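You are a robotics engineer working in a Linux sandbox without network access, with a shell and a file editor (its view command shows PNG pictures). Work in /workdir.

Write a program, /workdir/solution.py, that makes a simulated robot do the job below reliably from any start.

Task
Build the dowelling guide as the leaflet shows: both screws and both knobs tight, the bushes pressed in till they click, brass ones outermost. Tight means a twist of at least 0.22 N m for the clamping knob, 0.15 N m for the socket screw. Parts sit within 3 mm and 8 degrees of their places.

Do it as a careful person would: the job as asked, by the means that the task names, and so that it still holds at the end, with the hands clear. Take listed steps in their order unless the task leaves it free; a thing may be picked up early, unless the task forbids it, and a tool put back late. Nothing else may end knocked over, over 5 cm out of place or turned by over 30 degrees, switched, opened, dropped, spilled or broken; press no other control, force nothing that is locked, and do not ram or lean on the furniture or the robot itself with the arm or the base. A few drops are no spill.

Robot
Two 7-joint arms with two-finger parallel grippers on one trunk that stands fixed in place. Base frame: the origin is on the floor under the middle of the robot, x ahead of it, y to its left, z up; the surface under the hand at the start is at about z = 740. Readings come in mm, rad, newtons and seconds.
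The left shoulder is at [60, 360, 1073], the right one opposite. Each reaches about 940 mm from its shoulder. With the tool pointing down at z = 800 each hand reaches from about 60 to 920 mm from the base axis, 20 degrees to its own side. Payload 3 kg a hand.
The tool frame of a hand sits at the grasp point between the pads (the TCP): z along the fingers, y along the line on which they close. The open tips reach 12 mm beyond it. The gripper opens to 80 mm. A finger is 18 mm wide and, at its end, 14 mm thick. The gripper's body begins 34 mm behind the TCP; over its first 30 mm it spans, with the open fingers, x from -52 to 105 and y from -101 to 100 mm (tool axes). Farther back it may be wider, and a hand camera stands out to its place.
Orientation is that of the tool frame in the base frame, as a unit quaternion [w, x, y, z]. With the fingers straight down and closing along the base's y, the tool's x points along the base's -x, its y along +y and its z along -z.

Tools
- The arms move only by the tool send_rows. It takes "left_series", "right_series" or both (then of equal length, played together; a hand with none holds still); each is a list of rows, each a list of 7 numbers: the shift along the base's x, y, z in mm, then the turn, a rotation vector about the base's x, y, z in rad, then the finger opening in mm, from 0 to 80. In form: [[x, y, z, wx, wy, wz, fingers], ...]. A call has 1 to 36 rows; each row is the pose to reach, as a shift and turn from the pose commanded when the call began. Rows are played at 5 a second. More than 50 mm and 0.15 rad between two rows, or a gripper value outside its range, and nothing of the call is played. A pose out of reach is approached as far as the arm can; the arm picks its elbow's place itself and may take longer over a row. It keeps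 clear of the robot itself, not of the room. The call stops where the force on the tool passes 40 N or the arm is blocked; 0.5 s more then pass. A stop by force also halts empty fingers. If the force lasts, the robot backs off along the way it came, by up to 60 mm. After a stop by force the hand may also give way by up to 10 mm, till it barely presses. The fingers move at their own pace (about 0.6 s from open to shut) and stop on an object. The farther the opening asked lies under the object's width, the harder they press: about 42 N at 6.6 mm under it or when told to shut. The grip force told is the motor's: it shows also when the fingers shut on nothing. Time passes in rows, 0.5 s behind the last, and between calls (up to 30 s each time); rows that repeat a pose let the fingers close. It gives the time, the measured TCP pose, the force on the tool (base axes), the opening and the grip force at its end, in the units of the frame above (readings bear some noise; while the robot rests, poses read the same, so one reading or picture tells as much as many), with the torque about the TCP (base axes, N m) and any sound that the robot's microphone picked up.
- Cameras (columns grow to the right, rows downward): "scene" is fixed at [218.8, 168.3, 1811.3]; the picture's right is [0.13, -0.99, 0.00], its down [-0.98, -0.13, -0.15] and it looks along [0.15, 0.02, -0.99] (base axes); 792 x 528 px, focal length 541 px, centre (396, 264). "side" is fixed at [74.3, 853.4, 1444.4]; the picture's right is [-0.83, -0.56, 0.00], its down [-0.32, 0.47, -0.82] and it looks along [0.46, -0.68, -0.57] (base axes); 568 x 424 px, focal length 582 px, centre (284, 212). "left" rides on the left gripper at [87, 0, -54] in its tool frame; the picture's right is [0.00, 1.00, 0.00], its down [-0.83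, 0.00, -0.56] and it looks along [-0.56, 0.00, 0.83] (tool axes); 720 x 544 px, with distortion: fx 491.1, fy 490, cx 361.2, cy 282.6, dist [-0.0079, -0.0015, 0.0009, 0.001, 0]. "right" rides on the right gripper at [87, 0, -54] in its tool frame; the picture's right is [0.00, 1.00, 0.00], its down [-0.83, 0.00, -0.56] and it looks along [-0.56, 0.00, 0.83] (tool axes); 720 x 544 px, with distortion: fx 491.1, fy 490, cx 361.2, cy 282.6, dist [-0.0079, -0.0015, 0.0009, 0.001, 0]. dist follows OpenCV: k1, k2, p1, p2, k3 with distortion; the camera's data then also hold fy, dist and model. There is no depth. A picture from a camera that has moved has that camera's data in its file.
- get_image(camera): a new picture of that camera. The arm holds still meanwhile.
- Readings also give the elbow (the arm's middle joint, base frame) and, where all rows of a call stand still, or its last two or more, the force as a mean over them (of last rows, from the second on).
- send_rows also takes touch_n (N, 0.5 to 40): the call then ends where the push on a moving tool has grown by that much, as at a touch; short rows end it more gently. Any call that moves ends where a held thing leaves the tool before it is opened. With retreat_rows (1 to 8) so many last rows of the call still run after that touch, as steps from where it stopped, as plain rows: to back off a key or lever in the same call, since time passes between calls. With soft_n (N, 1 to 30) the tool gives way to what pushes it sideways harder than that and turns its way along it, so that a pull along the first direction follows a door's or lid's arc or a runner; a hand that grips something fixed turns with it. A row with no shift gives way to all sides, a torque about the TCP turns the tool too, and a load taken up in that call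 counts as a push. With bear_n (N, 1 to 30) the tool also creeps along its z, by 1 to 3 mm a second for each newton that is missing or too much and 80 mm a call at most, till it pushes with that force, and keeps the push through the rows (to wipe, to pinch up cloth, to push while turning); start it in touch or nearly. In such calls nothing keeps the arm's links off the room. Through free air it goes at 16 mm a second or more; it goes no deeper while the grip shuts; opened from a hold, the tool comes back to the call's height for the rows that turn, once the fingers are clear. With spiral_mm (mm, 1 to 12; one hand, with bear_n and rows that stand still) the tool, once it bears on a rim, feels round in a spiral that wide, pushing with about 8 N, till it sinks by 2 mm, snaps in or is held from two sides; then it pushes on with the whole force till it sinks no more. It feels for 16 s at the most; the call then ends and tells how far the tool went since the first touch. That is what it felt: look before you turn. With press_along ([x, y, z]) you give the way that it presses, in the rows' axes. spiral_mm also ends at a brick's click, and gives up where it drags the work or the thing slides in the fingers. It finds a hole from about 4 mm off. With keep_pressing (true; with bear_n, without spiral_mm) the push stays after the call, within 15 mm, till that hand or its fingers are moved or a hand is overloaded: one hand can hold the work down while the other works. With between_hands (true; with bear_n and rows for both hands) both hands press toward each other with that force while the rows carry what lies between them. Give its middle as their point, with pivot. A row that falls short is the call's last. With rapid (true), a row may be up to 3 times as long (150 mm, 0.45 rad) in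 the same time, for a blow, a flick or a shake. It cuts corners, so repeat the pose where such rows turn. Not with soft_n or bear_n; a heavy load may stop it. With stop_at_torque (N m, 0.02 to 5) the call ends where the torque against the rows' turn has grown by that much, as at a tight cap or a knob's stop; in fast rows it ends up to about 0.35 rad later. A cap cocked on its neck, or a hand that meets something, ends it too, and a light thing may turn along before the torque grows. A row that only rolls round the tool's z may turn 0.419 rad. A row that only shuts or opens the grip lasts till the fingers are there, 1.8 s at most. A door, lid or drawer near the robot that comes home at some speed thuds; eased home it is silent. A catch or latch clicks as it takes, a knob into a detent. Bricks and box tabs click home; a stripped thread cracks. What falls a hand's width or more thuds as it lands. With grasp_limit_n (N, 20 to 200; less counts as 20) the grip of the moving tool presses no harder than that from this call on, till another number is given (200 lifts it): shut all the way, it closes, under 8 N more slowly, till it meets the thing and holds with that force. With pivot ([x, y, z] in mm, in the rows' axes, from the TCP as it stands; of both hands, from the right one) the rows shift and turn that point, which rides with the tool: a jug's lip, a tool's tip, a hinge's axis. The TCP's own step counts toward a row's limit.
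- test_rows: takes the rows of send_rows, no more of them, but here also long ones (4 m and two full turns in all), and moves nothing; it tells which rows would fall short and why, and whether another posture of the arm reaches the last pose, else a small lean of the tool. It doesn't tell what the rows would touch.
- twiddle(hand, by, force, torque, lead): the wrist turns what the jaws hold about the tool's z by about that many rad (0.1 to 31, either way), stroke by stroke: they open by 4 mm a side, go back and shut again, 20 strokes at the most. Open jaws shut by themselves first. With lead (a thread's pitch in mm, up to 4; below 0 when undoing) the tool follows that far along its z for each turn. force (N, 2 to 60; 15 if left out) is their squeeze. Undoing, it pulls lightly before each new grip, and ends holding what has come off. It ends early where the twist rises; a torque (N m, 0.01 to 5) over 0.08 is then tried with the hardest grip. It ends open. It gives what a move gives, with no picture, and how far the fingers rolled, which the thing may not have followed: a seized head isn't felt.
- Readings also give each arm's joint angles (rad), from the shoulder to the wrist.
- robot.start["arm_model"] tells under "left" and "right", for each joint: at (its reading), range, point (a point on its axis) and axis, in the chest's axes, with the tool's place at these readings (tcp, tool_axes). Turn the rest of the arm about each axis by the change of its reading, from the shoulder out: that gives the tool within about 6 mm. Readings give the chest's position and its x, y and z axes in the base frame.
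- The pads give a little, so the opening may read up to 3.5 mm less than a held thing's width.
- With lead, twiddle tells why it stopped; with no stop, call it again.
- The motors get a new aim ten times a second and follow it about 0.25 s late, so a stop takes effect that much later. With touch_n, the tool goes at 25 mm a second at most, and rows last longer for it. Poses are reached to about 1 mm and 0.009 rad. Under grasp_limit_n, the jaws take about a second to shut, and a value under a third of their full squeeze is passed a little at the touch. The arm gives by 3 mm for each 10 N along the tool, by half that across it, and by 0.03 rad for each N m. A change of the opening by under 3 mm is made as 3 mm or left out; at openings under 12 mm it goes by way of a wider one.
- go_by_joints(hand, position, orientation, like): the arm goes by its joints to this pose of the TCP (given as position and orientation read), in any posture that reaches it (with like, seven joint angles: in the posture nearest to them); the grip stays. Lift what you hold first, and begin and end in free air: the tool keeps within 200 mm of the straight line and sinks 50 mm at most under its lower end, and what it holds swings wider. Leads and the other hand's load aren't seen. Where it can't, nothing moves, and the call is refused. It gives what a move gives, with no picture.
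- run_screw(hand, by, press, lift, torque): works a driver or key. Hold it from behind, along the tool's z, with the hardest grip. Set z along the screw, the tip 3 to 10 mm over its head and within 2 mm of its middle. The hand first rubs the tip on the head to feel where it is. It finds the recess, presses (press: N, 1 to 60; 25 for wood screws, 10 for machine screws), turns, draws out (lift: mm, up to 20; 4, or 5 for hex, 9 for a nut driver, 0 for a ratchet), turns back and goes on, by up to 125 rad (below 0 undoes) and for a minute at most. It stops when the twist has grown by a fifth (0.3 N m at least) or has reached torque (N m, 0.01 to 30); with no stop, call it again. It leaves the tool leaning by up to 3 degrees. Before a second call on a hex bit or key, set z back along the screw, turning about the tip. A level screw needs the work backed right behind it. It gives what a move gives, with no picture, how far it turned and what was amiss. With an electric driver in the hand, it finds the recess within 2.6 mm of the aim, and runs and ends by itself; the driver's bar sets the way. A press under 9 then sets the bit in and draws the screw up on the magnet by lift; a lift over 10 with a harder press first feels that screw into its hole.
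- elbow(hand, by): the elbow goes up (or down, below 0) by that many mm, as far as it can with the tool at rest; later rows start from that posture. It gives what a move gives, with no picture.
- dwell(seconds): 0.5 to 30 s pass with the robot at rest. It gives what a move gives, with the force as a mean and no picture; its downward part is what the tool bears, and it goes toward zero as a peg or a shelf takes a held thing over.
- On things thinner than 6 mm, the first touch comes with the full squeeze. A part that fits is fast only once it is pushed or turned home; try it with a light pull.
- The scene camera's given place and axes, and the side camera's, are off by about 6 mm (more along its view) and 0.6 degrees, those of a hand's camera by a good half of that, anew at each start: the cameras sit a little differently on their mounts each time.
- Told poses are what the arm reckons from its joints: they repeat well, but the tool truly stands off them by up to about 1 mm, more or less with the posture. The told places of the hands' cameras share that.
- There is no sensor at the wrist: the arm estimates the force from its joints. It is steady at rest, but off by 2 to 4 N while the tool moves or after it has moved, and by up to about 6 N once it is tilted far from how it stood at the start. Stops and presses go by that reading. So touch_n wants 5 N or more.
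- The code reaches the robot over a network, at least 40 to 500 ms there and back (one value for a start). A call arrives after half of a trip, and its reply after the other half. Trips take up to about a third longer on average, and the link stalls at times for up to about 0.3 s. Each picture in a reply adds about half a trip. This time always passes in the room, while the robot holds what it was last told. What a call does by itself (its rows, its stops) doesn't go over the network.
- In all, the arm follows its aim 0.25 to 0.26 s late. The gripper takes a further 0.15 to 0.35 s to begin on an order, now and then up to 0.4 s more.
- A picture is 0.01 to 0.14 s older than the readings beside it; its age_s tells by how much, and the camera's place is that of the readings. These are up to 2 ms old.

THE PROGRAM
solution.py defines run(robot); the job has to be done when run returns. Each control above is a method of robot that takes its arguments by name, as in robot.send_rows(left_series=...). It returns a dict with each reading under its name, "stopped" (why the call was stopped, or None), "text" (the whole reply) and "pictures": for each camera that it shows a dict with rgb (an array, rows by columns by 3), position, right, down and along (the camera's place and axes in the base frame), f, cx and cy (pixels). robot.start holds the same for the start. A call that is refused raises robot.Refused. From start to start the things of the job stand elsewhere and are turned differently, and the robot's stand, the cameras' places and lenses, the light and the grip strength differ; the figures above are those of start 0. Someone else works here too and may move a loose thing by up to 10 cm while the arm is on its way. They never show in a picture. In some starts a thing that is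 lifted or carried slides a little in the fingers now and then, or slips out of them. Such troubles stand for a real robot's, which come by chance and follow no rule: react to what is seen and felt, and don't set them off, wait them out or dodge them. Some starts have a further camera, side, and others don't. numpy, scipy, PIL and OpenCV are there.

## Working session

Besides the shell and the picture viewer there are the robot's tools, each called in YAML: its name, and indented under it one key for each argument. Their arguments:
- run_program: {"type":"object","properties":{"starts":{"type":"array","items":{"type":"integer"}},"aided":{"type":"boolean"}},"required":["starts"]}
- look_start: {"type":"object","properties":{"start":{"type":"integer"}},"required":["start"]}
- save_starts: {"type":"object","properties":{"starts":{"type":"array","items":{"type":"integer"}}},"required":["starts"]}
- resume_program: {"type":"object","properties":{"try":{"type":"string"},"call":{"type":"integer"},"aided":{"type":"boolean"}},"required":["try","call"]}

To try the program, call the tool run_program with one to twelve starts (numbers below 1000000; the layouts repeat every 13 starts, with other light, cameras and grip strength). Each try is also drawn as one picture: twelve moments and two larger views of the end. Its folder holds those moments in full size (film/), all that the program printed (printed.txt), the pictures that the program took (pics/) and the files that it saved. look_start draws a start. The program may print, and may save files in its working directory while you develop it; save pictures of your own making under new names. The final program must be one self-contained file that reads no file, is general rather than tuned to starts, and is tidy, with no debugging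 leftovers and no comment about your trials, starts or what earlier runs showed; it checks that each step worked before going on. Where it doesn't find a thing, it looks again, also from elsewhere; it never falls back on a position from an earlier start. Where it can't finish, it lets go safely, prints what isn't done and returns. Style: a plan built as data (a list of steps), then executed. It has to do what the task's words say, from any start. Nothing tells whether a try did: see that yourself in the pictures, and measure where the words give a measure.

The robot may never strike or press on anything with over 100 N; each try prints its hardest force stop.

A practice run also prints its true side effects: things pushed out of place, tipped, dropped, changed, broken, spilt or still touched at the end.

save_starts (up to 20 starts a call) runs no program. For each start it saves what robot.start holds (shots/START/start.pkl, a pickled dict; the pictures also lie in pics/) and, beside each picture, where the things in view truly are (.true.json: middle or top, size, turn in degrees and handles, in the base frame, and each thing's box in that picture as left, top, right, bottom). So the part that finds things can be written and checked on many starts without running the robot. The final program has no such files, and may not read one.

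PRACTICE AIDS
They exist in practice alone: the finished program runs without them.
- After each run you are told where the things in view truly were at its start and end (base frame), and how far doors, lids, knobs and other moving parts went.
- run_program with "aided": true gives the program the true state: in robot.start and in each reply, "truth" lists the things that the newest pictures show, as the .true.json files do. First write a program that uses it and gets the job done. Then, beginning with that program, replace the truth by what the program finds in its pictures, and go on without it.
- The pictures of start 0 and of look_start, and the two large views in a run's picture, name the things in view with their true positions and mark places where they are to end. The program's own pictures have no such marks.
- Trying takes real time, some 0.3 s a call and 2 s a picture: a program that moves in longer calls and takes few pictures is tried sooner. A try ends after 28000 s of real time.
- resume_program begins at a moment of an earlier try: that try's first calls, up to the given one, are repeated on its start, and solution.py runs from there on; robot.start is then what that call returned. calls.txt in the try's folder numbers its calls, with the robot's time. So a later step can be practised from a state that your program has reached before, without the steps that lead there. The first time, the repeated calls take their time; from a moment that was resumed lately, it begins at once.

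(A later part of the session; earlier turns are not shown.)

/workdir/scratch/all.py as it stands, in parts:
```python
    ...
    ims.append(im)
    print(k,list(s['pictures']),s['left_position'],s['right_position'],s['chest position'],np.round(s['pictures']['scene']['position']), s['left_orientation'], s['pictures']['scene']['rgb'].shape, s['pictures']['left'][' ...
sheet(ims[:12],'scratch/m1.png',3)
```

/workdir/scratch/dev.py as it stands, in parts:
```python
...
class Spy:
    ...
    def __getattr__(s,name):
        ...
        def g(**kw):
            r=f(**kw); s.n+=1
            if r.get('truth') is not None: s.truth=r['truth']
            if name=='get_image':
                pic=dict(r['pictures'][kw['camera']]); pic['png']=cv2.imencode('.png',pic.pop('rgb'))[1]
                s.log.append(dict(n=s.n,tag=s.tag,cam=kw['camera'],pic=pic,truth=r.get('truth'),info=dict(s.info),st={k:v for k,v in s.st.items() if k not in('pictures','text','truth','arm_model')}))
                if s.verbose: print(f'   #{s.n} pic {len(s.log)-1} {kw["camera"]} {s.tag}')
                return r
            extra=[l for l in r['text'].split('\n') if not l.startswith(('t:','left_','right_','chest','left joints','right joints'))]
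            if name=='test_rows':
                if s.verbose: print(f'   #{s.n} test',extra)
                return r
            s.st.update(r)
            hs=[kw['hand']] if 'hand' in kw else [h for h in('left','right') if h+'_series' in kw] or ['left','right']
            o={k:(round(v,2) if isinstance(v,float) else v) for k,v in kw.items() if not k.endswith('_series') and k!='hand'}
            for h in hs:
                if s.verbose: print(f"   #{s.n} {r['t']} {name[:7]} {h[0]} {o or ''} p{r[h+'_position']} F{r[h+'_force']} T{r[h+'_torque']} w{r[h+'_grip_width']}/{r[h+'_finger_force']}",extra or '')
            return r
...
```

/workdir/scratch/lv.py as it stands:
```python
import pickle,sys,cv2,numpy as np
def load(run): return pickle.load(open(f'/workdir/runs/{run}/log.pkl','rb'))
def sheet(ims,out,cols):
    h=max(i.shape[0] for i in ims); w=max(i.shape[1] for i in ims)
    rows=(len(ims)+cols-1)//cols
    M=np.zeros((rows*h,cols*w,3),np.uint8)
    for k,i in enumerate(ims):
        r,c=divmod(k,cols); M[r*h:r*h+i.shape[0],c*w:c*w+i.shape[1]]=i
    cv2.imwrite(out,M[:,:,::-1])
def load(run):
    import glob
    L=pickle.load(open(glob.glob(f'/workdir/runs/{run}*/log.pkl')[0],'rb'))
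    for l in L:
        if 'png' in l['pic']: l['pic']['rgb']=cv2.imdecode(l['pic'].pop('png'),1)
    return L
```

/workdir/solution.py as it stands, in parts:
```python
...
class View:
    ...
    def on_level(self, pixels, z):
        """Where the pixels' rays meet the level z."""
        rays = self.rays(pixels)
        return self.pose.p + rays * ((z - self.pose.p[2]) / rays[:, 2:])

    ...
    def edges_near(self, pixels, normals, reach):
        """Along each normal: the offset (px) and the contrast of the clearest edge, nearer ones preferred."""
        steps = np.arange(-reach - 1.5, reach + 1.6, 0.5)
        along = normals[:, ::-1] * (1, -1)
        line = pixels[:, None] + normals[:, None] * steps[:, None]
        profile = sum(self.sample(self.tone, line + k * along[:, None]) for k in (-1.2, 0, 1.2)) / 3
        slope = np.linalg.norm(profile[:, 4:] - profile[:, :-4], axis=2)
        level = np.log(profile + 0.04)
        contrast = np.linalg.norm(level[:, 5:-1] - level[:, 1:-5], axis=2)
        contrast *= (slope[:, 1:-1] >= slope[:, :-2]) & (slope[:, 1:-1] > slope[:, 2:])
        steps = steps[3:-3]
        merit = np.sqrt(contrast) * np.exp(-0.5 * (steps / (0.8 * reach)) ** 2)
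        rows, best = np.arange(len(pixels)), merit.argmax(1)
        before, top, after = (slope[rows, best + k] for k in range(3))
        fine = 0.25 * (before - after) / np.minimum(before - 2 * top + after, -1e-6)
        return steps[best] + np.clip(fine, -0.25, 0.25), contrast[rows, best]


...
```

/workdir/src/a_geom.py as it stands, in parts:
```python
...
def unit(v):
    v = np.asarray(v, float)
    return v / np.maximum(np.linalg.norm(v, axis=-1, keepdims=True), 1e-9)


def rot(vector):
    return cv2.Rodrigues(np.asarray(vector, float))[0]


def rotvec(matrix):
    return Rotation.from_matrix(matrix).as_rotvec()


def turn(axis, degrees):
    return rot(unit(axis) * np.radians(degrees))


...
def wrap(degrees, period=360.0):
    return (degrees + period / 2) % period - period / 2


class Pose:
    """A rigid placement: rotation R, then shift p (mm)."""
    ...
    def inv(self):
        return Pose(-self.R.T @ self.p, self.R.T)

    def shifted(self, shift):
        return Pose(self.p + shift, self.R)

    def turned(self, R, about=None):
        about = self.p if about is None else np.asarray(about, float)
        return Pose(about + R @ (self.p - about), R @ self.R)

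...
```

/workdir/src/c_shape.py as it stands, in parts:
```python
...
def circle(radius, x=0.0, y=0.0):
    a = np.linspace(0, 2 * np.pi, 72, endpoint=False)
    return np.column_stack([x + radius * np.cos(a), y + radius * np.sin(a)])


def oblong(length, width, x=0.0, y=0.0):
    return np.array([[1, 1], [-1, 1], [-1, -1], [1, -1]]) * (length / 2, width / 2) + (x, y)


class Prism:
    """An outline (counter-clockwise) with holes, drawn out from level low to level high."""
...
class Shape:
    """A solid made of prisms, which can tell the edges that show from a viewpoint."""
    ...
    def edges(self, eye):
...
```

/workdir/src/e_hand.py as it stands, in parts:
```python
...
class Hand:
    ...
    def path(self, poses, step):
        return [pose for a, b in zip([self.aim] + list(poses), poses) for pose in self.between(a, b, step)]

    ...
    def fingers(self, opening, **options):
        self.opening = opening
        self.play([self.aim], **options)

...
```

View /workdir/scratch/m1.png

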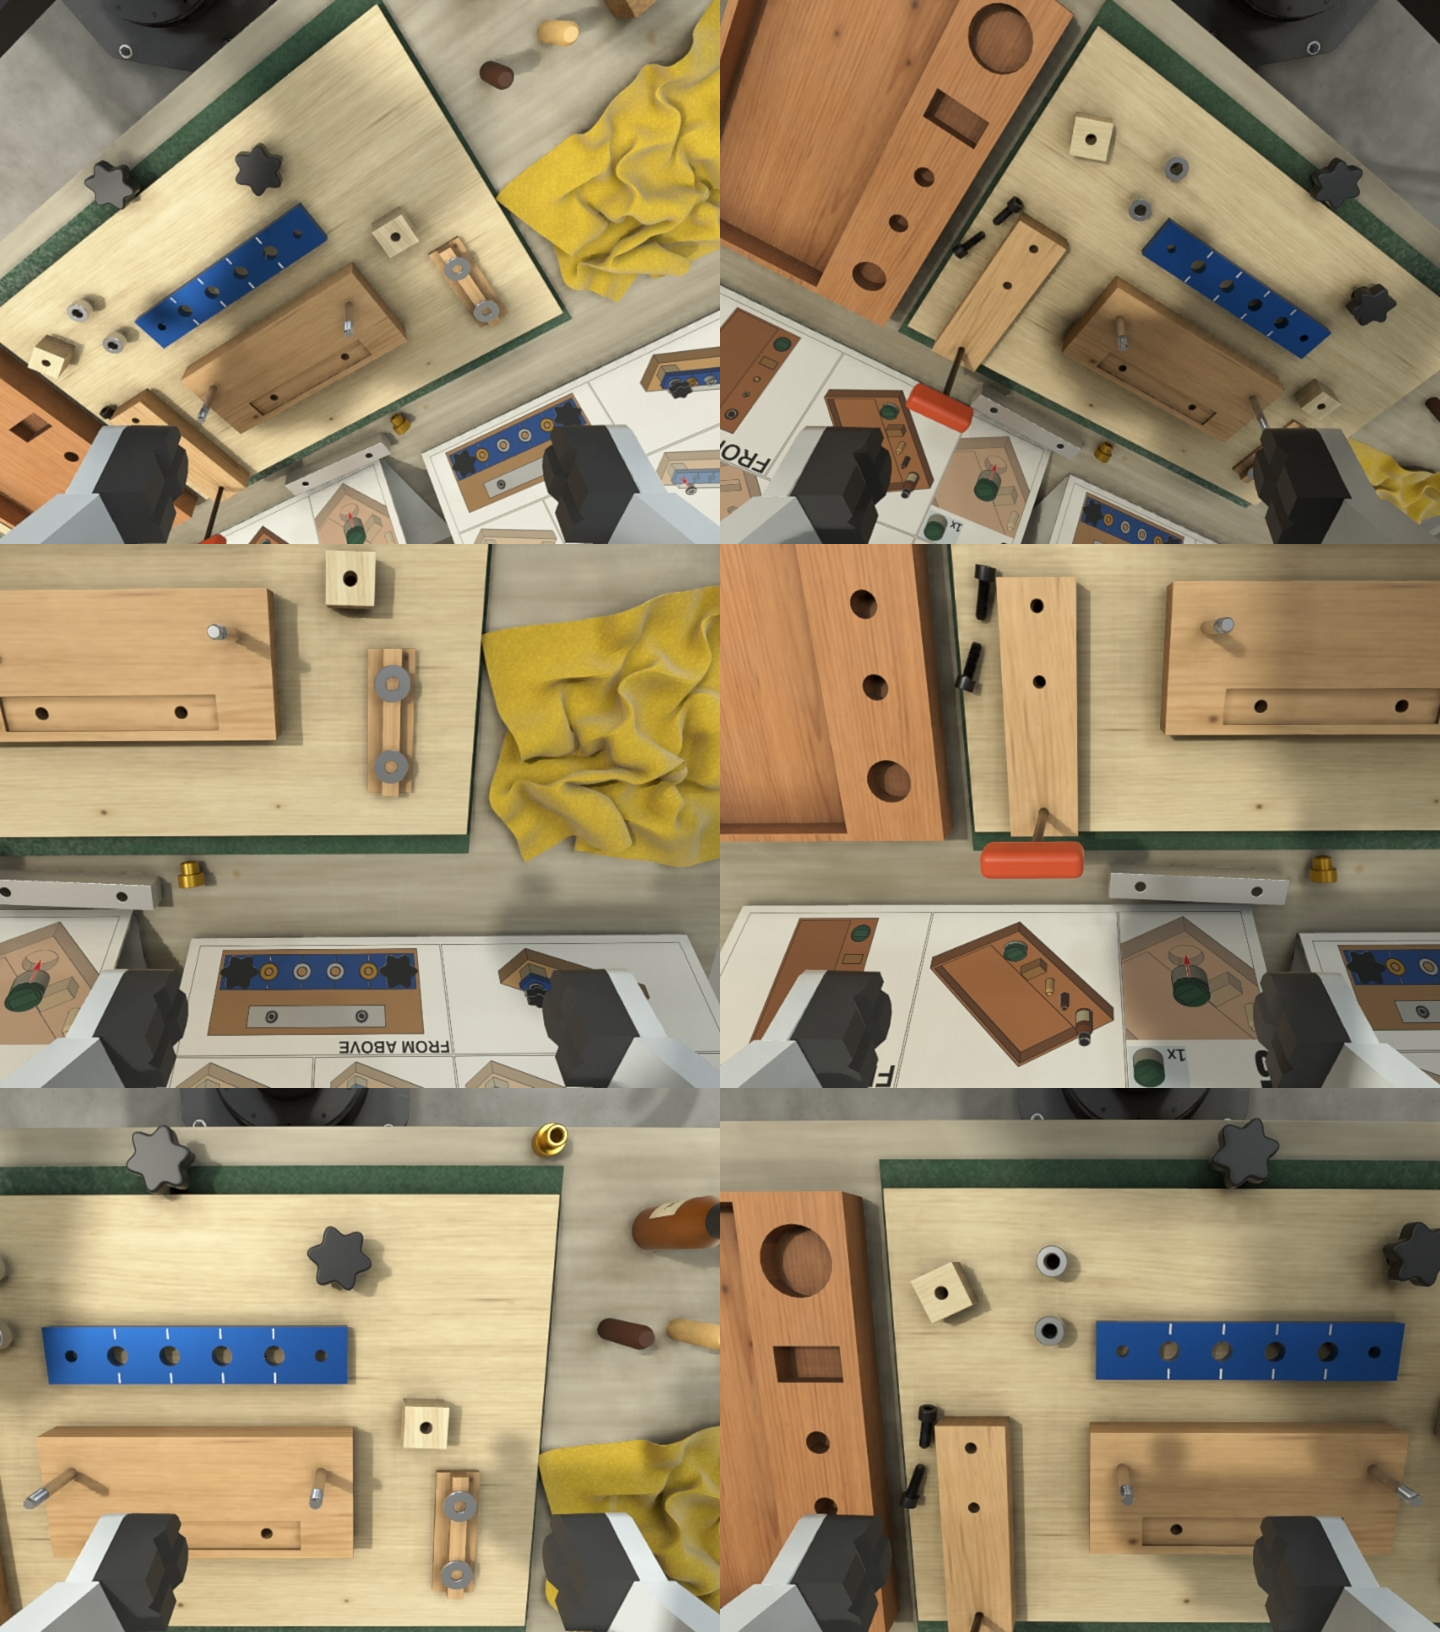

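View /workdir/scratch/m2.png

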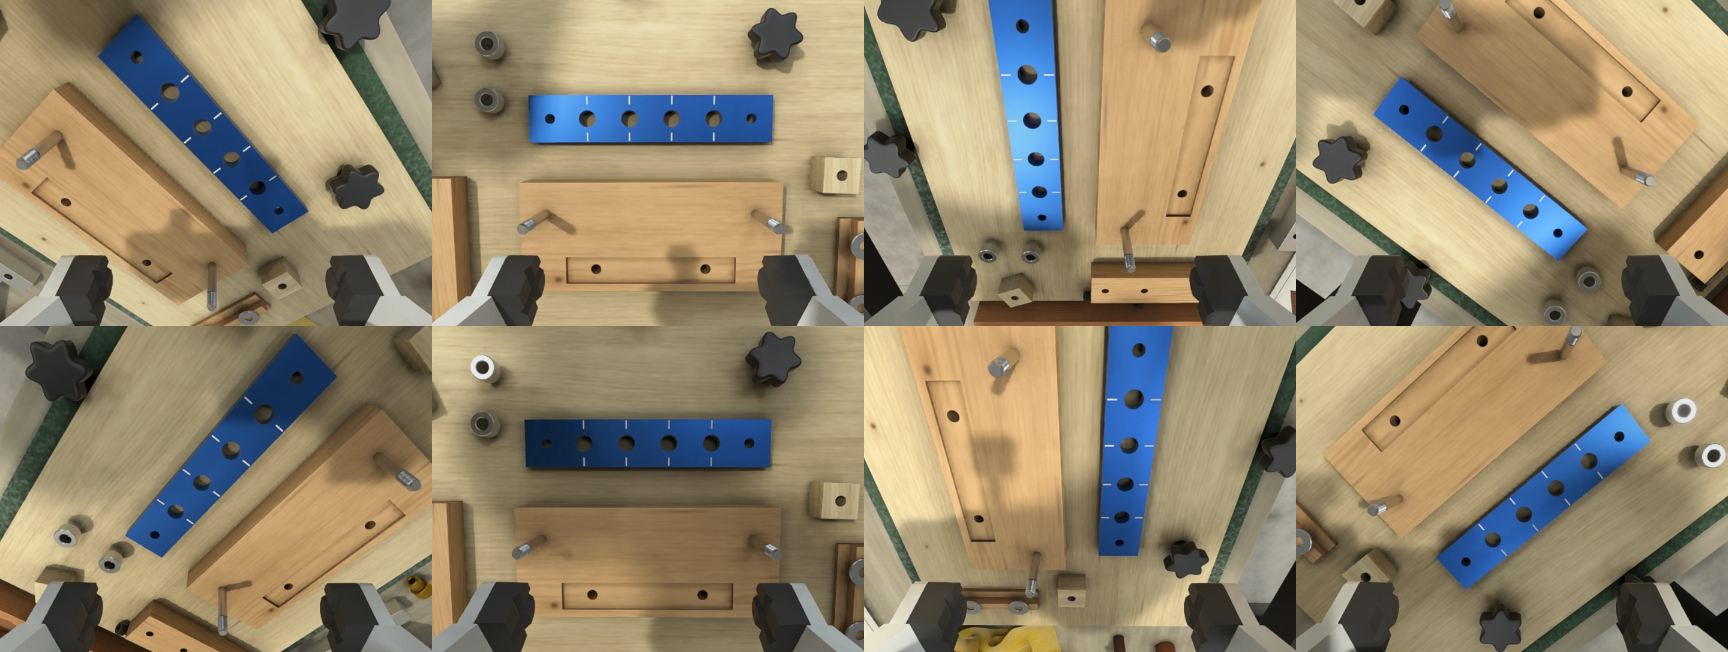

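```bash
cd /workdir; cat > scratch/v1.py <<'E'
import sys,glob,time; sys.path.insert(0,'/workdir/scratch')
from lv import *
for f in sorted(glob.glob('/workdir/src/[a-d]_*.py')): exec(open(f).read())
np.set_printoptions(suppress=True,linewidth=200,precision=2)
def draw(v,shape,pose,s=3,pad=15,size=None):
    P,T=shape.edges(pose.inv()(v.pose.p)); uv=v.project(pose(P))
    lo=np.maximum(uv.min(0).astype(int)-pad,0); hi=np.minimum(uv.max(0).astype(int)+pad,(v.width,v.height))
    if (hi<=lo+2).any(): return np.zeros((10,10,3),np.uint8)
    if size: s=size/max(hi-lo)
    im=cv2.resize(v.rgb[lo[1]:hi[1],lo[0]:hi[0]],None,fx=s,fy=s,interpolation=cv2.INTER_CUBIC)
    for q in ((uv-lo+0.5)*s-0.5): cv2.circle(im,(int(round(q[0]*16)),int(round(q[1]*16))),10,(0,255,0),-1,cv2.LINE_AA,4)
    return im
def ortho(v,c,half,z,s=8,grid=True):
    hx,hy=half if isinstance(half,tuple) else (half,half)
    gx,gy=np.meshgrid(np.arange(-hx*s,hx*s+1)/s,np.arange(-hy*s,hy*s+1)/s,indexing='ij')
    P=np.stack([c[0]-gx,c[1]-gy,np.full_like(gx,z)],-1)
    uv=v.project(P).astype(np.float32)
    im=cv2.remap(v.rgb,uv[...,0],uv[...,1],cv2.INTER_CUBIC)
    if grid:
        for i in range(-(hx//5)*5,hx+1,5):
            for j in range(-(hy//5)*5,hy+1,5):
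                cv2.circle(im,(int((j+hy)*s),int((i+hx)*s)),2 if (i%10==0 and j%10==0) else 1,(255,0,0) if (i or j) else (0,255,0),-1)
    return im
def runof(k): return glob.glob(f'/workdir/runs/01[5-7]_start{k}/log.pkl')[-1].split('/')[-2]
def load(run):
    g=glob.glob(f'/workdir/runs/{run}/log.pkl') or glob.glob(f'/workdir/runs/{run}*/log.pkl')
    L=pickle.load(open(g[0],'rb'))
    for l in L:
        if 'png' in l['pic']: l['pic']['rgb']=cv2.imdecode(l['pic'].pop('png'),1)
    return L
def mkview(l,mount=np.zeros(6)):
    v=View(l['pic'],mount,l['st'][l['cam']+'_grip_width']); v.cam=l['cam']; v.tag=l['tag']; return v
def truths(L):
    T={}
    for l in L:
        for t in l['truth'] or []: T[(t['name'],tuple(np.round(np.array(t['centre'])/8)))]=t
    return list(T.values())
E
cat > src/b_view.py <<'E'


# ---------------------------------------------------------------- pictures

CAMERA = Pose((87, 0, -54), np.column_stack([Y, (-0.8272, 0, -0.5619), (-0.5619, 0, 0.8272)]))   # in the tool frame


def box_corners(x, y, z):
    return np.array([(a, b, c) for a in x for b in y for c in z], float)


class View:
    """A hand camera's picture. `mount` (shift, rotation in the camera's axes) corrects the told place."""

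    def __init__(self, picture, mount, opening):
        self.rgb, self.opening = np.asarray(picture["rgb"]), opening
        self.height, self.width = self.rgb.shape[:2]
        self.focal = np.array([picture["f"], picture.get("fy", picture["f"])], float)
        self.centre = np.array([picture["cx"], picture["cy"]], float)
        self.dist = np.array(picture.get("dist", np.zeros(5)), float)
        u, _, vt = np.linalg.svd(np.column_stack([picture[k] for k in ("right", "down", "along")]))
        self.told = Pose(picture["position"], u @ vt)
        self.tool = self.told @ CAMERA.inv()
        self.remount(mount)

    def remount(self, mount):
        self.mount = np.array(mount, float)
        self.pose = self.told @ Pose(mount[:3], rot(mount[3:]))
        self.fingers = np.zeros((self.height, self.width), np.uint8)
        for side in (1, -1):
            inner = side * (self.opening / 2 - 0.5)
            corners = np.vstack([box_corners((-11, 11), (inner, inner + side * 18), (13,)),
                                 box_corners((-13, 14), (inner, inner + side * 36), (-30,))])
            cv2.fillConvexPoly(self.fingers, cv2.convexHull(self.project(self.tool(corners)).astype(np.int32)), 1)

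    def depth(self, points):
        return (np.asarray(points, float) - self.pose.p) @ self.pose.axis

    def project(self, points):
        local = (np.asarray(points, float) - self.pose.p) @ self.pose.R
        x, y = (local[..., k] / np.maximum(local[..., 2], 1.0) for k in (0, 1))
        k1, k2, p1, p2, k3 = self.dist
        r2 = np.minimum(x * x + y * y, 2.0)
        radial = 1 + r2 * (k1 + r2 * (k2 + r2 * k3))
        bent = np.stack([x * radial + 2 * p1 * x * y + p2 * (r2 + 2 * x * x),
                         y * radial + 2 * p2 * x * y + p1 * (r2 + 2 * y * y)], -1)
        return bent * self.focal + self.centre

    def rays(self, pixels):
        flat = (np.asarray(pixels, float).reshape(-1, 1, 2) - self.centre) / self.focal
        flat = cv2.undistortPoints(flat, np.eye(3), self.dist).reshape(-1, 2)
        return unit(np.column_stack([flat, np.ones(len(flat))]) @ self.pose.R.T)

    def on_level(self, pixels, z):
        """Where the pixels' rays meet the level z."""
        rays = self.rays(pixels)
        return self.pose.p + rays * ((z - self.pose.p[2]) / rays[:, 2:])

    def sees(self, points, margin=4):
        """Which points lie in the picture and not behind a finger."""
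        pixels = self.project(points)
        inside = ((pixels >= margin) & (pixels < (self.width - margin, self.height - margin))).all(-1)
        column, row = (np.clip(pixels[..., k], 0, size - 1).astype(int) for k, size in enumerate((self.width, self.height)))
        between = np.abs((points - self.tool.p) @ self.tool.R[:, 1]) < self.opening / 2 - 0.5
        return inside & (between | (self.fingers[row, column] == 0))

    def colours(self, pixels):
        pixels = np.asarray(pixels, np.float32)
        grid = pixels.reshape(len(pixels), -1, 2)
        found = cv2.remap(self.rgb, grid[..., 0], grid[..., 1], cv2.INTER_LINEAR, borderMode=cv2.BORDER_REPLICATE)
        return found.reshape(*pixels.shape[:-1], 3).astype(np.float32)

    def edges_near(self, pixels, normals, reach):
        """Along each normal: the offset (px) and the contrast of the clearest edge, nearer ones preferred."""
        steps = np.arange(-reach - 2, reach + 2.1, 0.5)
        along = normals[:, ::-1] * (1, -1)
        line = pixels[:, None] + normals[:, None] * steps[:, None]
        profile = sum((self.colours(line + k * along[:, None]) / 255) ** 1.5 for k in (-1.2, 0, 1.2)) / 3
        profile = (profile[:, :-2] + profile[:, 1:-1] + profile[:, 2:]) / 3
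        slope = np.linalg.norm(profile[:, 4:] - profile[:, :-4], axis=2)
        level = np.log(profile + 0.04)
        contrast = np.linalg.norm(level[:, 5:-1] - level[:, 1:-5], axis=2)
        contrast *= (slope[:, 1:-1] >= slope[:, :-2]) & (slope[:, 1:-1] > slope[:, 2:])
        steps = steps[4:-4]
        merit = np.sqrt(contrast) * np.exp(-0.5 * (steps / (0.8 * reach)) ** 2)
        rows, best = np.arange(len(pixels)), merit.argmax(1)
        before, top, after = (slope[rows, best + k] for k in range(3))
        fine = 0.25 * (before - after) / np.minimum(before - 2 * top + after, -1e-6)
        return steps[best] + np.clip(fine, -0.25, 0.25), contrast[rows, best]
E
cat > src/d_fit.py <<'E'


# ---------------------------------------------------------------- fitting shapes to pictures

def outline(shape, pose, view):
    """The shape's edge points that the view shows: their places, pixels and normals in the picture."""
    points, tangents = shape.edges(pose.inv()(view.pose.p))
    points, tangents = pose(points), tangents @ pose.R.T
    pixels = view.project(points)
    ahead = view.project(points + tangents) - pixels
    keep = view.sees(points) & (np.linalg.norm(ahead, axis=1) * view.depth(points) > 0.25 * view.focal[0])
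    return points[keep], pixels[keep], unit(ahead[keep])[:, ::-1] * (1, -1)


def fit(shape, pose, views, slack, reaches=(4, 3, 2, 2), axes=np.eye(3), calibrate=False):
    """Draw the shape onto the pictures' edges. `slack` tells how far the pose may be off: mm along and degrees
    about the given axes. With `calibrate`, the mount of the views' camera is fitted as well."""
    start = pose
    stiffness = 1 / np.r_[slack[:3], np.radians(slack[3:]), [4] * 3, [0.01] * 3] ** 2
    for reach in reaches:
        rows, offsets, weights = [np.zeros((0, 12))], [[]], [[]]
        for view in views:
            points, pixels, normals = outline(shape, pose, view)
            if len(points) < 8:
                continue
            offset, contrast = view.edges_near(pixels, normals, reach)
            local = (points - view.pose.p) @ view.pose.R
            slope = normals * view.focal / local[:, 2:]
            slope = np.column_stack([slope, -(slope * local[:, :2]).sum(1) / local[:, 2]])
            pull = slope @ view.pose.R.T
            rows.append(np.hstack([pull @ axes, np.cross(points - pose.p, pull) @ axes, -slope, -np.cross(local, slope)]))
            offsets.append(offset)
            weights.append(np.minimum(contrast / 0.3, 1) ** 2)
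        size = 12 if calibrate else 6
        rows, offsets, weights = np.vstack(rows)[:, :size], np.concatenate(offsets), np.concatenate(weights)
        moved = np.r_[(pose.p - start.p) @ axes, rotvec(pose.R @ start.R.T) @ axes, views[0].mount]
        step = np.zeros(size)
        for scale in (reach, reach / 2, reach / 4, reach / 5):
            trusted = rows.T * weights / (1 + ((offsets - rows @ step) / scale) ** 2)
            step = np.linalg.solve(trusted @ rows + np.diag(stiffness[:size]),
                                   trusted @ offsets - (stiffness * moved)[:size])
        pose = pose.turned(rot(axes @ step[3:6])).shifted(axes @ step[:3])
        if calibrate:
            for view in views:
                view.remount(moved[6:] + step[6:])
    return pose


def agreement(shape, pose, views):
    """The share of the shape's edges that the pictures bear out, from 0 to 1."""
    marks = []
    for view in views:
        points, pixels, normals = outline(shape, pose, view)
        if len(points) >= 8:
            offset, contrast = view.edges_near(pixels, normals, 2)
            marks.append(np.minimum(contrast / 0.3, 1) * np.exp(-0.5 * (offset / 0.8) ** 2))
    return float(np.concatenate(marks).mean()) if marks else 0.0
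E
cat > scratch/t3.py <<'E'
exec(open('/workdir/scratch/v1.py').read())
plate=Shape([Prism(oblong(208,40),0,10,[circle(7.1,x) for x in(-54,-18,18,54)]+[circle(4.3,x) for x in (-86,86)])],3)
def blue(c): return (c[...,2]>1.5*c[...,0]+10)&(c[...,2]>1.15*c[...,1])
def rough(v,c):
    gx,gy=np.meshgrid(np.arange(-140,140,1.),np.arange(-140,140,1.),indexing='ij'); P=np.stack([gx+c[0],gy+c[1],gx*0+762],-1)
    m=cv2.morphologyEx((blue(v.colours(v.project(P)))&v.sees(P)).astype(np.uint8),cv2.MORPH_CLOSE,np.ones((5,5)))
    n,lab,st,cen=cv2.connectedComponentsWithStats(m); k=1+st[1:,4].argmax()
    (x,y),(a,b),ang=cv2.minAreaRect(P[lab==k][:,:2].astype(np.float32))
    return Pose([x,y,752],turn(Z,ang+(90 if b>a else 0)))
out={}
for k in range(13):
    if k==4: continue
    L=load(runof(k)); c={0:(382,115),1:(432,65),2:(482,-85),3:(382,115),5:(432,65),6:(432,-35),7:(432,65),8:(482,-85),9:(482,-35),10:(432,15),11:(382,65),12:(482,-85)}[k]
    for h in ('left','right'):
        t=time.time()
        V=[mkview(l) for l in L if l['cam']==h and l['tag'] in('calib',)]
        p=rough(V[1],c)
        # each view alone, then solve
        own=[fit(plate,p,[v],(8,8,8,3,3,3),(24,16,10,6,4,2)) for v in V]
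        a0=[round(agreement(plate,o,[v]),2) for o,v in zip(own,V)]
        p=fit(plate,p,V,(20,20,0.1,0.01,0.01,5),(28,20,14,10,6,4,3,2,2,2),calibrate=True)
        a=[round(agreement(plate,p,[v]),2) for v in V]
        m=V[0].mount
        W=[mkview(l,m) for l in L if l['cam']==h and l['tag'] in('first','near')]
        print(k,h[0],p.p-np.r_[c,752],round(wrap(p.yaw+90,180),2),m[:3],np.degrees(m[3:]),a0,a,[round(agreement(plate,p,[v]),2) for v in W],round(time.time()-t,1))
        out[k,h]=m
pickle.dump(out,open('scratch/mounts.pkl','wb'))
E
python3 scratch/t3.py
```

```text
0 l [ 0.    0.97 -0.11] -0.46 [ 0.   -3.02 -5.66] [ 0.07 -0.25  0.36] [0.96, 0.97, 0.83, 0.78] [0.96, 0.95, 0.8, 0.76] [0.62, 0.36, 0.24] 0.2
0 r [ 0.38 -0.99 -0.06] -0.03 [-3.09  2.88 -3.41] [-0.17 -0.15  0.58] [0.96, 0.96, 0.79, 0.91] [0.94, 0.95, 0.78, 0.77] [0.83, 0.78, 0.78] 0.2
1 l [-0.6  -0.48 -0.03] -0.23 [-1.41 -1.18 -5.15] [0.24 0.25 0.22] [0.97, 0.98, 0.82, 0.8] [0.96, 0.97, 0.81, 0.78] [0.69, 0.63, 0.54] 0.2
1 r [ 0.73 -0.32 -0.28] -0.19 [ 2.51 -0.16 -0.72] [-0.24  0.08  0.09] [0.97, 0.95, 0.82, 0.79] [0.94, 0.79, 0.72, 0.76] [0.57, 0.68, 0.7] 0.2
2 l [ 0.35 -0.18 -0.13] -0.54 [ 2.11 -3.62  5.22] [ 0.1  -0.43  0.14] [0.96, 0.97, 0.81, 0.81] [0.95, 0.9, 0.79, 0.79] [0.3, 0.47, 0.33] 0.2
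2 r [-0.56  0.65 -0.05] -0.62 [ 0.04 -0.24  2.34] [-0.17 -0.35  0.76] [0.7, 0.99, 0.56, 0.81] [0.97, 0.98, 0.78, 0.77] [0.49, 0.39, 0.21] 0.2
3 l [-0.45  0.64 -0.15] 0.52 [-0.98  4.06 -3.  ] [ 0.29  0.43 -0.31] [0.98, 0.98, 0.83, 0.93] [0.98, 0.96, 0.81, 0.8] [0.79, 0.53, 0.48] 0.2
3 r [-0.24 -0.58 -0.1 ] 0.21 [-1.96 -1.47 -7.1 ] [-0.11 -0.09 -0.02] [0.97, 0.96, 0.81, 0.79] [0.97, 0.95, 0.8, 0.8] [0.54, 0.54, 0.51] 0.2
5 l [0.61 0.9  0.06] 0.36 [-2.58 -1.71  4.81] [-0.02  0.63 -0.17] [0.98, 0.98, 0.82, 0.8] [0.97, 0.95, 0.82, 0.79] [0.41, 0.57, 0.43] 0.2
5 r [-0.07  0.52 -0.  ] -0.07 [-1.08  0.81 -0.38] [ 0.07  0.13 -0.04] [0.96, 0.94, 0.81, 0.79] [0.92, 0.9, 0.74, 0.73] [0.6, 0.75, 0.72] 0.2
6 l [-1.06  1.11 -0.07] 0.52 [-2.58  1.39 -2.61] [-0.28  0.08 -0.52] [0.95, 0.97, 0.89, 0.94] [0.93, 0.87, 0.82, 0.79] [0.46, 0.66, 0.39] 0.2
6 r [ 0.58 -0.04 -0.06] -0.01 [-4.67 -0.46 -2.47] [-0.24  0.13  0.05] [0.54, 0.97, 0.56, 0.81] [0.95, 0.96, 0.74, 0.75] [0.72, 0.67, 0.69] 0.2
7 l [-0.5  -0.6  -0.02] 0.23 [-1.12 -0.82 -5.7 ] [-0.43  0.3  -0.34] [0.97, 0.97, 0.83, 0.82] [0.96, 0.96, 0.82, 0.77] [0.56, 0.77, 0.59] 0.2
7 r [ 0.57  0.77 -0.22] -0.52 [-2.33  0.01 -4.18] [ 0.12 -0.01  0.59] [0.63, 0.95, 0.91, 0.8] [0.97, 0.93, 0.74, 0.78] [0.42, 0.42, 0.18] 0.2
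8 l [ 0.37  0.09 -0.15] -0.34 [-1.73  2.34  1.09] [-0.01 -0.33  0.35] [0.93, 0.96, 0.88, 0.91] [0.91, 0.93, 0.82, 0.78] [0.33, 0.7, 0.5] 0.2
8 r [-0.37 -0.16 -0.11] -0.31 [-0.33 -1.19  4.98] [-0.24 -0.24  0.13] [0.62, 0.99, 0.82, 0.79] [0.97, 0.98, 0.8, 0.79] [0.71, 0.6, 0.45] 0.2
9 l [ 0.79  0.38 -0.12] 1.13 [-4.77  1.21  8.95] [-0.17  0.38 -0.75] [0.97, 0.96, 0.88, 0.8] [0.96, 0.91, 0.82, 0.78] [0.34, 0.17, 0.16] 0.2
9 r [ 0.2  -0.05 -0.16] 0.27 [-1.14  0.83  6.38] [ 0.22 -0.01 -0.02] [0.96, 0.95, 0.53, 0.82] [0.94, 0.89, 0.78, 0.76] [0.62, 0.7, 0.57] 0.2
10 l [ 0.96  1.14 -0.07] -1.19 [ 0.26 -0.49 -4.42] [-0.07 -0.17  1.34] [0.98, 0.99, 0.94, 0.82] [0.96, 0.97, 0.8, 0.75] [0.16, 0.11, 0.15] 0.2
10 r [-1.23  0.23  0.12] 0.07 [ 3.15 -0.98 -3.32] [-0.3  -0.36 -0.22] [0.98, 0.97, 0.85, 0.8] [0.96, 0.92, 0.81, 0.79] [0.81, 0.83, 0.75] 0.2
11 l [ 0.36 -0.38 -0.15] -0.08 [-0.94  2.    1.21] [ 0.11 -0.02 -0.21] [0.97, 0.96, 0.81, 0.8] [0.95, 0.88, 0.76, 0.75] [0.8, 0.83, 0.84] 0.2
11 r [-0.01  0.15  0.04] -0.07 [ 3.33  0.74 -5.87] [-0.02  0.3   0.1 ] [0.63, 0.96, 0.83, 0.82] [0.83, 0.93, 0.79, 0.76] [0.72, 0.78, 0.75] 0.2
12 l [ 0.58  0.59 -0.06] 0.39 [-1.57 -4.58 -0.44] [ 0.01  0.14 -0.73] [0.96, 0.97, 0.82, 0.8] [0.95, 0.96, 0.81, 0.79] [0.43, 0.6, 0.38] 0.2
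12 r [-1.02  0.01 -0.19] 0.03 [ 3.08 -0.38  0.48] [-0.22 -0.27  0.19] [0.97, 0.96, 0.83, 0.83] [0.96, 0.91, 0.81, 0.77] [0.75, 0.75, 0.72] 0.2
```

```bash
cd /workdir; python3 - <<'E'
import re
s=open('scratch/t3.py').read()
s=s.replace("""        a=[round(agreement(plate,p,[v]),2) for v in V]
        m=V[0].mount
        W=[mkview(l,m) for l in L if l['cam']==h and l['tag'] in('first','near')]
""","""        m=V[0].mount
        W=[mkview(l,m) for l in L if l['cam']==h and l['tag'] in('first','near')]
        p=fit(plate,p,V+W,(20,20,0.1,0.01,0.01,5),(8,6,4,3,2,2,2),calibrate=True); m=V[0].mount
        a=[round(agreement(plate,p,[v]),2) for v in V]
        a0=np.round([fit(plate,p,[v],(2,2,.01,.01,.01,1),(2,2)).p[:2]-p.p[:2] for v in V+W],1).tolist()
""")
open('scratch/t3.py','w').write(s)
E
python3 scratch/t3.py
```

```text
0 l [-0.07  0.79 -0.12] -0.05 [ 0.05 -3.42 -5.63] [ 0.   -0.23 -0.07] [[-0.0, 0.1], [0.0, -0.1], [-0.1, 0.0], [0.1, -0.1], [0.1, 0.4], [-0.0, -0.1], [0.1, -0.1]] [0.95, 0.95, 0.79, 0.75] [0.8, 0.79, 0.78] 0.3
0 r [ 0.39 -1.01 -0.07] -0.09 [-3.05  3.39 -3.42] [-0.05 -0.17  0.62] [[0.0, 0.1], [-0.0, -0.0], [0.0, -0.0], [-0.0, 0.1], [-0.1, 0.3], [0.1, -0.2], [-0.0, -0.2]] [0.94, 0.95, 0.78, 0.77] [0.87, 0.8, 0.78] 0.3
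1 l [-0.66 -0.59  0.02] 0.04 [-1.41 -1.17 -5.28] [ 0.24  0.26 -0.05] [[-0.0, -0.0], [0.0, 0.0], [-0.0, -0.1], [0.1, 0.1], [-0.0, -0.2], [-0.1, 0.2], [0.0, 0.0]] [0.97, 0.97, 0.8, 0.78] [0.74, 0.86, 0.84] 0.3
1 r [ 0.68 -0.43 -0.58] -0.06 [ 2.35 -1.47 -0.62] [-0.52  0.14  0.01] [[-0.0, 0.2], [0.2, -0.1], [-0.2, -0.0], [0.1, 0.1], [-0.2, 0.2], [0.0, -0.3], [0.1, -0.2]] [0.91, 0.86, 0.76, 0.74] [0.81, 0.79, 0.76] 0.3
2 l [ 0.31 -0.37 -0.15] -0.04 [ 1.57 -3.89  5.16] [ 0.06 -0.28 -0.35] [[-0.0, -0.1], [0.0, 0.2], [-0.2, -0.2], [0.1, -0.0], [-0.1, -0.1], [0.1, 0.1], [-0.0, 0.1]] [0.95, 0.94, 0.74, 0.78] [0.9, 0.86, 0.89] 0.3
2 r [-0.54  0.4  -0.23] -0.04 [-0.83  0.05  2.54] [-0.12 -0.11  0.22] [[-0.0, 0.1], [0.0, 0.1], [0.2, -0.1], [-0.2, -0.0], [-0.0, -0.0], [-0.0, 0.0], [0.0, -0.1]] [0.97, 0.97, 0.76, 0.76] [0.84, 0.81, 0.8] 0.3
3 l [-0.42  0.79 -0.34] 0.15 [-0.33  4.26 -2.78] [0.33 0.26 0.03] [[-0.0, -0.0], [0.0, -0.1], [0.0, 0.1], [-0.0, 0.0], [-0.0, 0.2], [0.1, 0.0], [-0.0, -0.1]] [0.98, 0.96, 0.82, 0.8] [0.87, 0.87, 0.92] 0.3
3 r [-0.27 -0.48 -0.08] -0.04 [-2.11 -1.57 -7.16] [-0.13 -0.07  0.24] [[0.0, -0.0], [0.1, 0.0], [-0.1, -0.0], [0.0, 0.0], [0.1, 0.1], [-0.1, -0.0], [0.0, -0.1]] [0.96, 0.95, 0.79, 0.8] [0.88, 0.81, 0.8] 0.3
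5 l [0.61 1.05 0.03] 0.04 [-1.41 -1.45  4.78] [0.03 0.34 0.08] [[-0.0, 0.0], [0.0, -0.3], [0.1, -0.0], [-0.1, 0.1], [0.1, 0.1], [-0.1, 0.0], [0.1, 0.0]] [0.98, 0.9, 0.8, 0.77] [0.75, 0.92, 0.92] 0.3
5 r [-0.04  0.48  0.03] -0.1 [-0.76  1.6  -0.32] [ 0.25  0.06 -0.04] [[0.1, 0.1], [-0.2, -0.1], [0.1, -0.2], [-0.1, 0.2], [0.0, 0.1], [-0.1, 0.0], [0.0, -0.2]] [0.89, 0.89, 0.76, 0.73] [0.77, 0.79, 0.77] 0.3
6 l [-1.11  1.26 -0.23] 0.06 [-1.7   0.45 -2.57] [-0.5  -0.16 -0.15] [[-0.1, 0.0], [0.2, -0.4], [0.0, -0.0], [0.0, 0.1], [-0.1, -0.1], [-0.2, 0.1], [0.3, 0.1]] [0.92, 0.79, 0.84, 0.78] [0.81, 0.77, 0.79] 0.3
6 r [ 0.55 -0.03 -0.11] -0.04 [-4.84 -0.94 -2.5 ] [-0.35  0.17  0.1 ] [[0.1, 0.1], [-0.0, -0.0], [0.1, -0.3], [-0.1, 0.2], [-0.0, 0.1], [-0.2, -0.0], [0.1, -0.3]] [0.95, 0.97, 0.74, 0.74] [0.78, 0.78, 0.74] 0.3
7 l [-0.49 -0.56 -0.03] 0.11 [-0.75 -0.18 -5.69] [-0.29  0.21 -0.23] [[-0.0, 0.1], [0.0, -0.1], [0.0, -0.0], [-0.0, 0.1], [0.1, 0.1], [-0.2, 0.0], [0.3, -0.2]] [0.96, 0.96, 0.81, 0.78] [0.73, 0.78, 0.77] 0.3
7 r [ 0.61  0.51 -0.53] 0.08 [-3.09 -0.34 -3.88] [0.04 0.21 0.03] [[-0.0, 0.1], [0.1, 0.1], [0.0, -0.2], [-0.1, 0.1], [-0.1, -0.0], [-0.1, -0.0], [0.2, -0.2]] [0.97, 0.92, 0.76, 0.78] [0.8, 0.81, 0.78] 0.3
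8 l [ 0.38  0.01 -0.24] -0.11 [-2.38  1.79  1.14] [-0.12 -0.16  0.17] [[0.0, -0.1], [-0.0, 0.1], [-0.1, 0.1], [0.0, -0.2], [-0.1, 0.1], [0.1, 0.1], [-0.0, -0.2]] [0.91, 0.93, 0.83, 0.77] [0.83, 0.79, 0.8] 0.3
8 r [-0.32 -0.3  -0.25] 0.05 [-0.85 -1.19  5.16] [-0.25 -0.1  -0.2 ] [[-0.0, 0.0], [0.0, 0.1], [0.0, -0.1], [-0.0, -0.0], [0.0, -0.1], [-0.1, 0.0], [0.1, -0.0]] [0.97, 0.97, 0.8, 0.79] [0.91, 0.81, 0.81] 0.3
9 l [ 0.77  0.75 -0.42] 0.11 [-3.73  1.16  9.28] [-0.18  0.04  0.22] [[-0.1, -0.1], [0.2, 0.0], [0.1, -0.0], [-0.1, 0.3], [0.1, 0.4], [-0.0, -0.1], [0.0, -0.2]] [0.94, 0.9, 0.84, 0.73] [0.9, 0.92, 0.9] 0.3
9 r [ 0.16  0.03 -0.2 ] 0.01 [-0.85  1.06  6.3 ] [ 0.28 -0.1   0.2 ] [[0.0, 0.1], [0.0, -0.3], [-0.1, 0.0], [0.1, 0.1], [-0.1, 0.3], [-0.0, -0.1], [0.0, -0.1]] [0.94, 0.89, 0.77, 0.75] [0.74, 0.79, 0.75] 0.3
10 l [0.76 0.62 0.19] 0.26 [-1.1  -0.12 -4.93] [ 0.05  0.26 -0.04] [[0.1, 0.2], [-0.1, -0.0], [-0.1, 0.0], [0.4, -0.4], [0.1, -0.9], [-0.2, 0.2], [0.1, -0.1]] [0.92, 0.96, 0.81, 0.56] [0.68, 0.85, 0.86] 0.3
10 r [-1.23  0.26  0.22] -0.01 [ 3.23 -0.67 -3.4 ] [-0.24 -0.38 -0.15] [[0.0, -0.1], [-0.1, 0.1], [0.1, -0.1], [-0.1, 0.0], [-0.0, -0.0], [0.1, -0.1], [-0.0, 0.2]] [0.97, 0.92, 0.81, 0.79] [0.82, 0.83, 0.78] 0.3
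11 l [ 0.37 -0.35 -0.28] -0.14 [-0.61  1.95  1.34] [ 0.11 -0.1  -0.16] [[-0.1, -0.0], [0.2, 0.0], [-0.1, -0.2], [0.1, 0.1], [-0.0, 0.1], [0.0, -0.0], [0.0, -0.0]] [0.95, 0.9, 0.76, 0.75] [0.84, 0.85, 0.87] 0.3
11 r [0.   0.15 0.13] -0.19 [ 3.61  1.62 -5.96] [0.17 0.23 0.17] [[0.1, -0.0], [-0.1, 0.0], [0.1, -0.1], [-0.1, 0.1], [-0.0, 0.3], [-0.0, -0.1], [-0.0, -0.2]] [0.82, 0.92, 0.79, 0.76] [0.84, 0.81, 0.75] 0.3
12 l [ 0.59  0.77 -0.21] -0.02 [-1.   -5.11 -0.35] [-0.11 -0.01 -0.36] [[-0.0, -0.1], [0.1, -0.1], [0.1, 0.0], [-0.1, 0.1], [-0.1, -0.1], [-0.2, 0.3], [0.2, 0.0]] [0.94, 0.96, 0.81, 0.78] [0.93, 0.79, 0.83] 0.3
12 r [-1.04  0.01 -0.31] 0.03 [ 2.7  -0.66  0.53] [-0.28 -0.18  0.21] [[-0.0, -0.0], [0.1, 0.1], [-0.1, -0.0], [0.0, 0.0], [-0.0, 0.0], [-0.1, 0.1], [0.1, -0.2]] [0.96, 0.91, 0.81, 0.77] [0.77, 0.8, 0.77] 0.3
```

```bash
cd /workdir; cat > scratch/t4.py <<'E'
exec(open('/workdir/scratch/v1.py').read())
M=pickle.load(open('scratch/mounts.pkl','rb'))
def cloud(a,b):
    right=unit(b.pose.p-a.pose.p)
    if right@a.pose.R[:,0]<0: return cloud(b,a)
    down=unit(np.cross(a.pose.axis,right)); R=np.column_stack([right,down,np.cross(right,down)])
    u,v=np.meshgrid(np.arange(a.width),np.arange(a.height))
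    rays=np.stack([(u-a.centre[0])/a.focal[0],(v-a.centre[1])/a.focal[0],np.ones(u.shape)],-1)@R.T
    pad=176
    ims=[];ok=[]
    for w in (a,b):
        P=w.pose.p+400*rays
        g=np.log(w.colours(w.project(P))+12)
        g=g-cv2.GaussianBlur(g,(0,0),6)
        ims.append(cv2.copyMakeBorder(np.clip(128+400*g,0,255).astype(np.uint8),0,0,pad,0,cv2.BORDER_CONSTANT,value=(128,)*3)); ok.append(w.sees(P,2))
    m=cv2.StereoSGBM_create(32,128,5,P1=600,P2=2400,disp12MaxDiff=1,uniquenessRatio=12,speckleWindowSize=120,speckleRange=1,mode=cv2.STEREO_SGBM_MODE_SGBM_3WAY)
    d=m.compute(*ims)[:,pad:]/16
    good=(d>33)&ok[0]
    ub=np.round(u-d).astype(int); good&=(ub>=0)&ok[1][v,np.clip(ub,0,a.width-1)]
    depth=a.focal[0]*np.linalg.norm(b.pose.p-a.pose.p)/np.maximum(d,1)
    return a.pose.p+rays*depth[...,None],good,a
if __name__=='__main__':
  ims=[]
  for k in map(int,sys.argv[1:]):
    L=load(runof(k)); V=[mkview(l,M[k,l['cam']]) for l in L if l['tag'] in('far','near')]
    t=time.time()
    for a,b in zip(V[::2],V[1::2]):
        P,g,a=cloud(a,b)
        h=cv2.applyColorMap(np.clip((P[...,2]-730)*3,0,255).astype(np.uint8),cv2.COLORMAP_TURBO)[...,::-1]*g[...,None]
        ims+=[cv2.resize(a.rgb,None,fx=.66,fy=.66),cv2.resize(h,None,fx=.66,fy=.66)]
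    print(time.time()-t)
  sheet(ims,'scratch/m1.png',4)
E
python3 scratch/t4.py 10 1
```

```text
0.8235294818878174
0.8635661602020264
```

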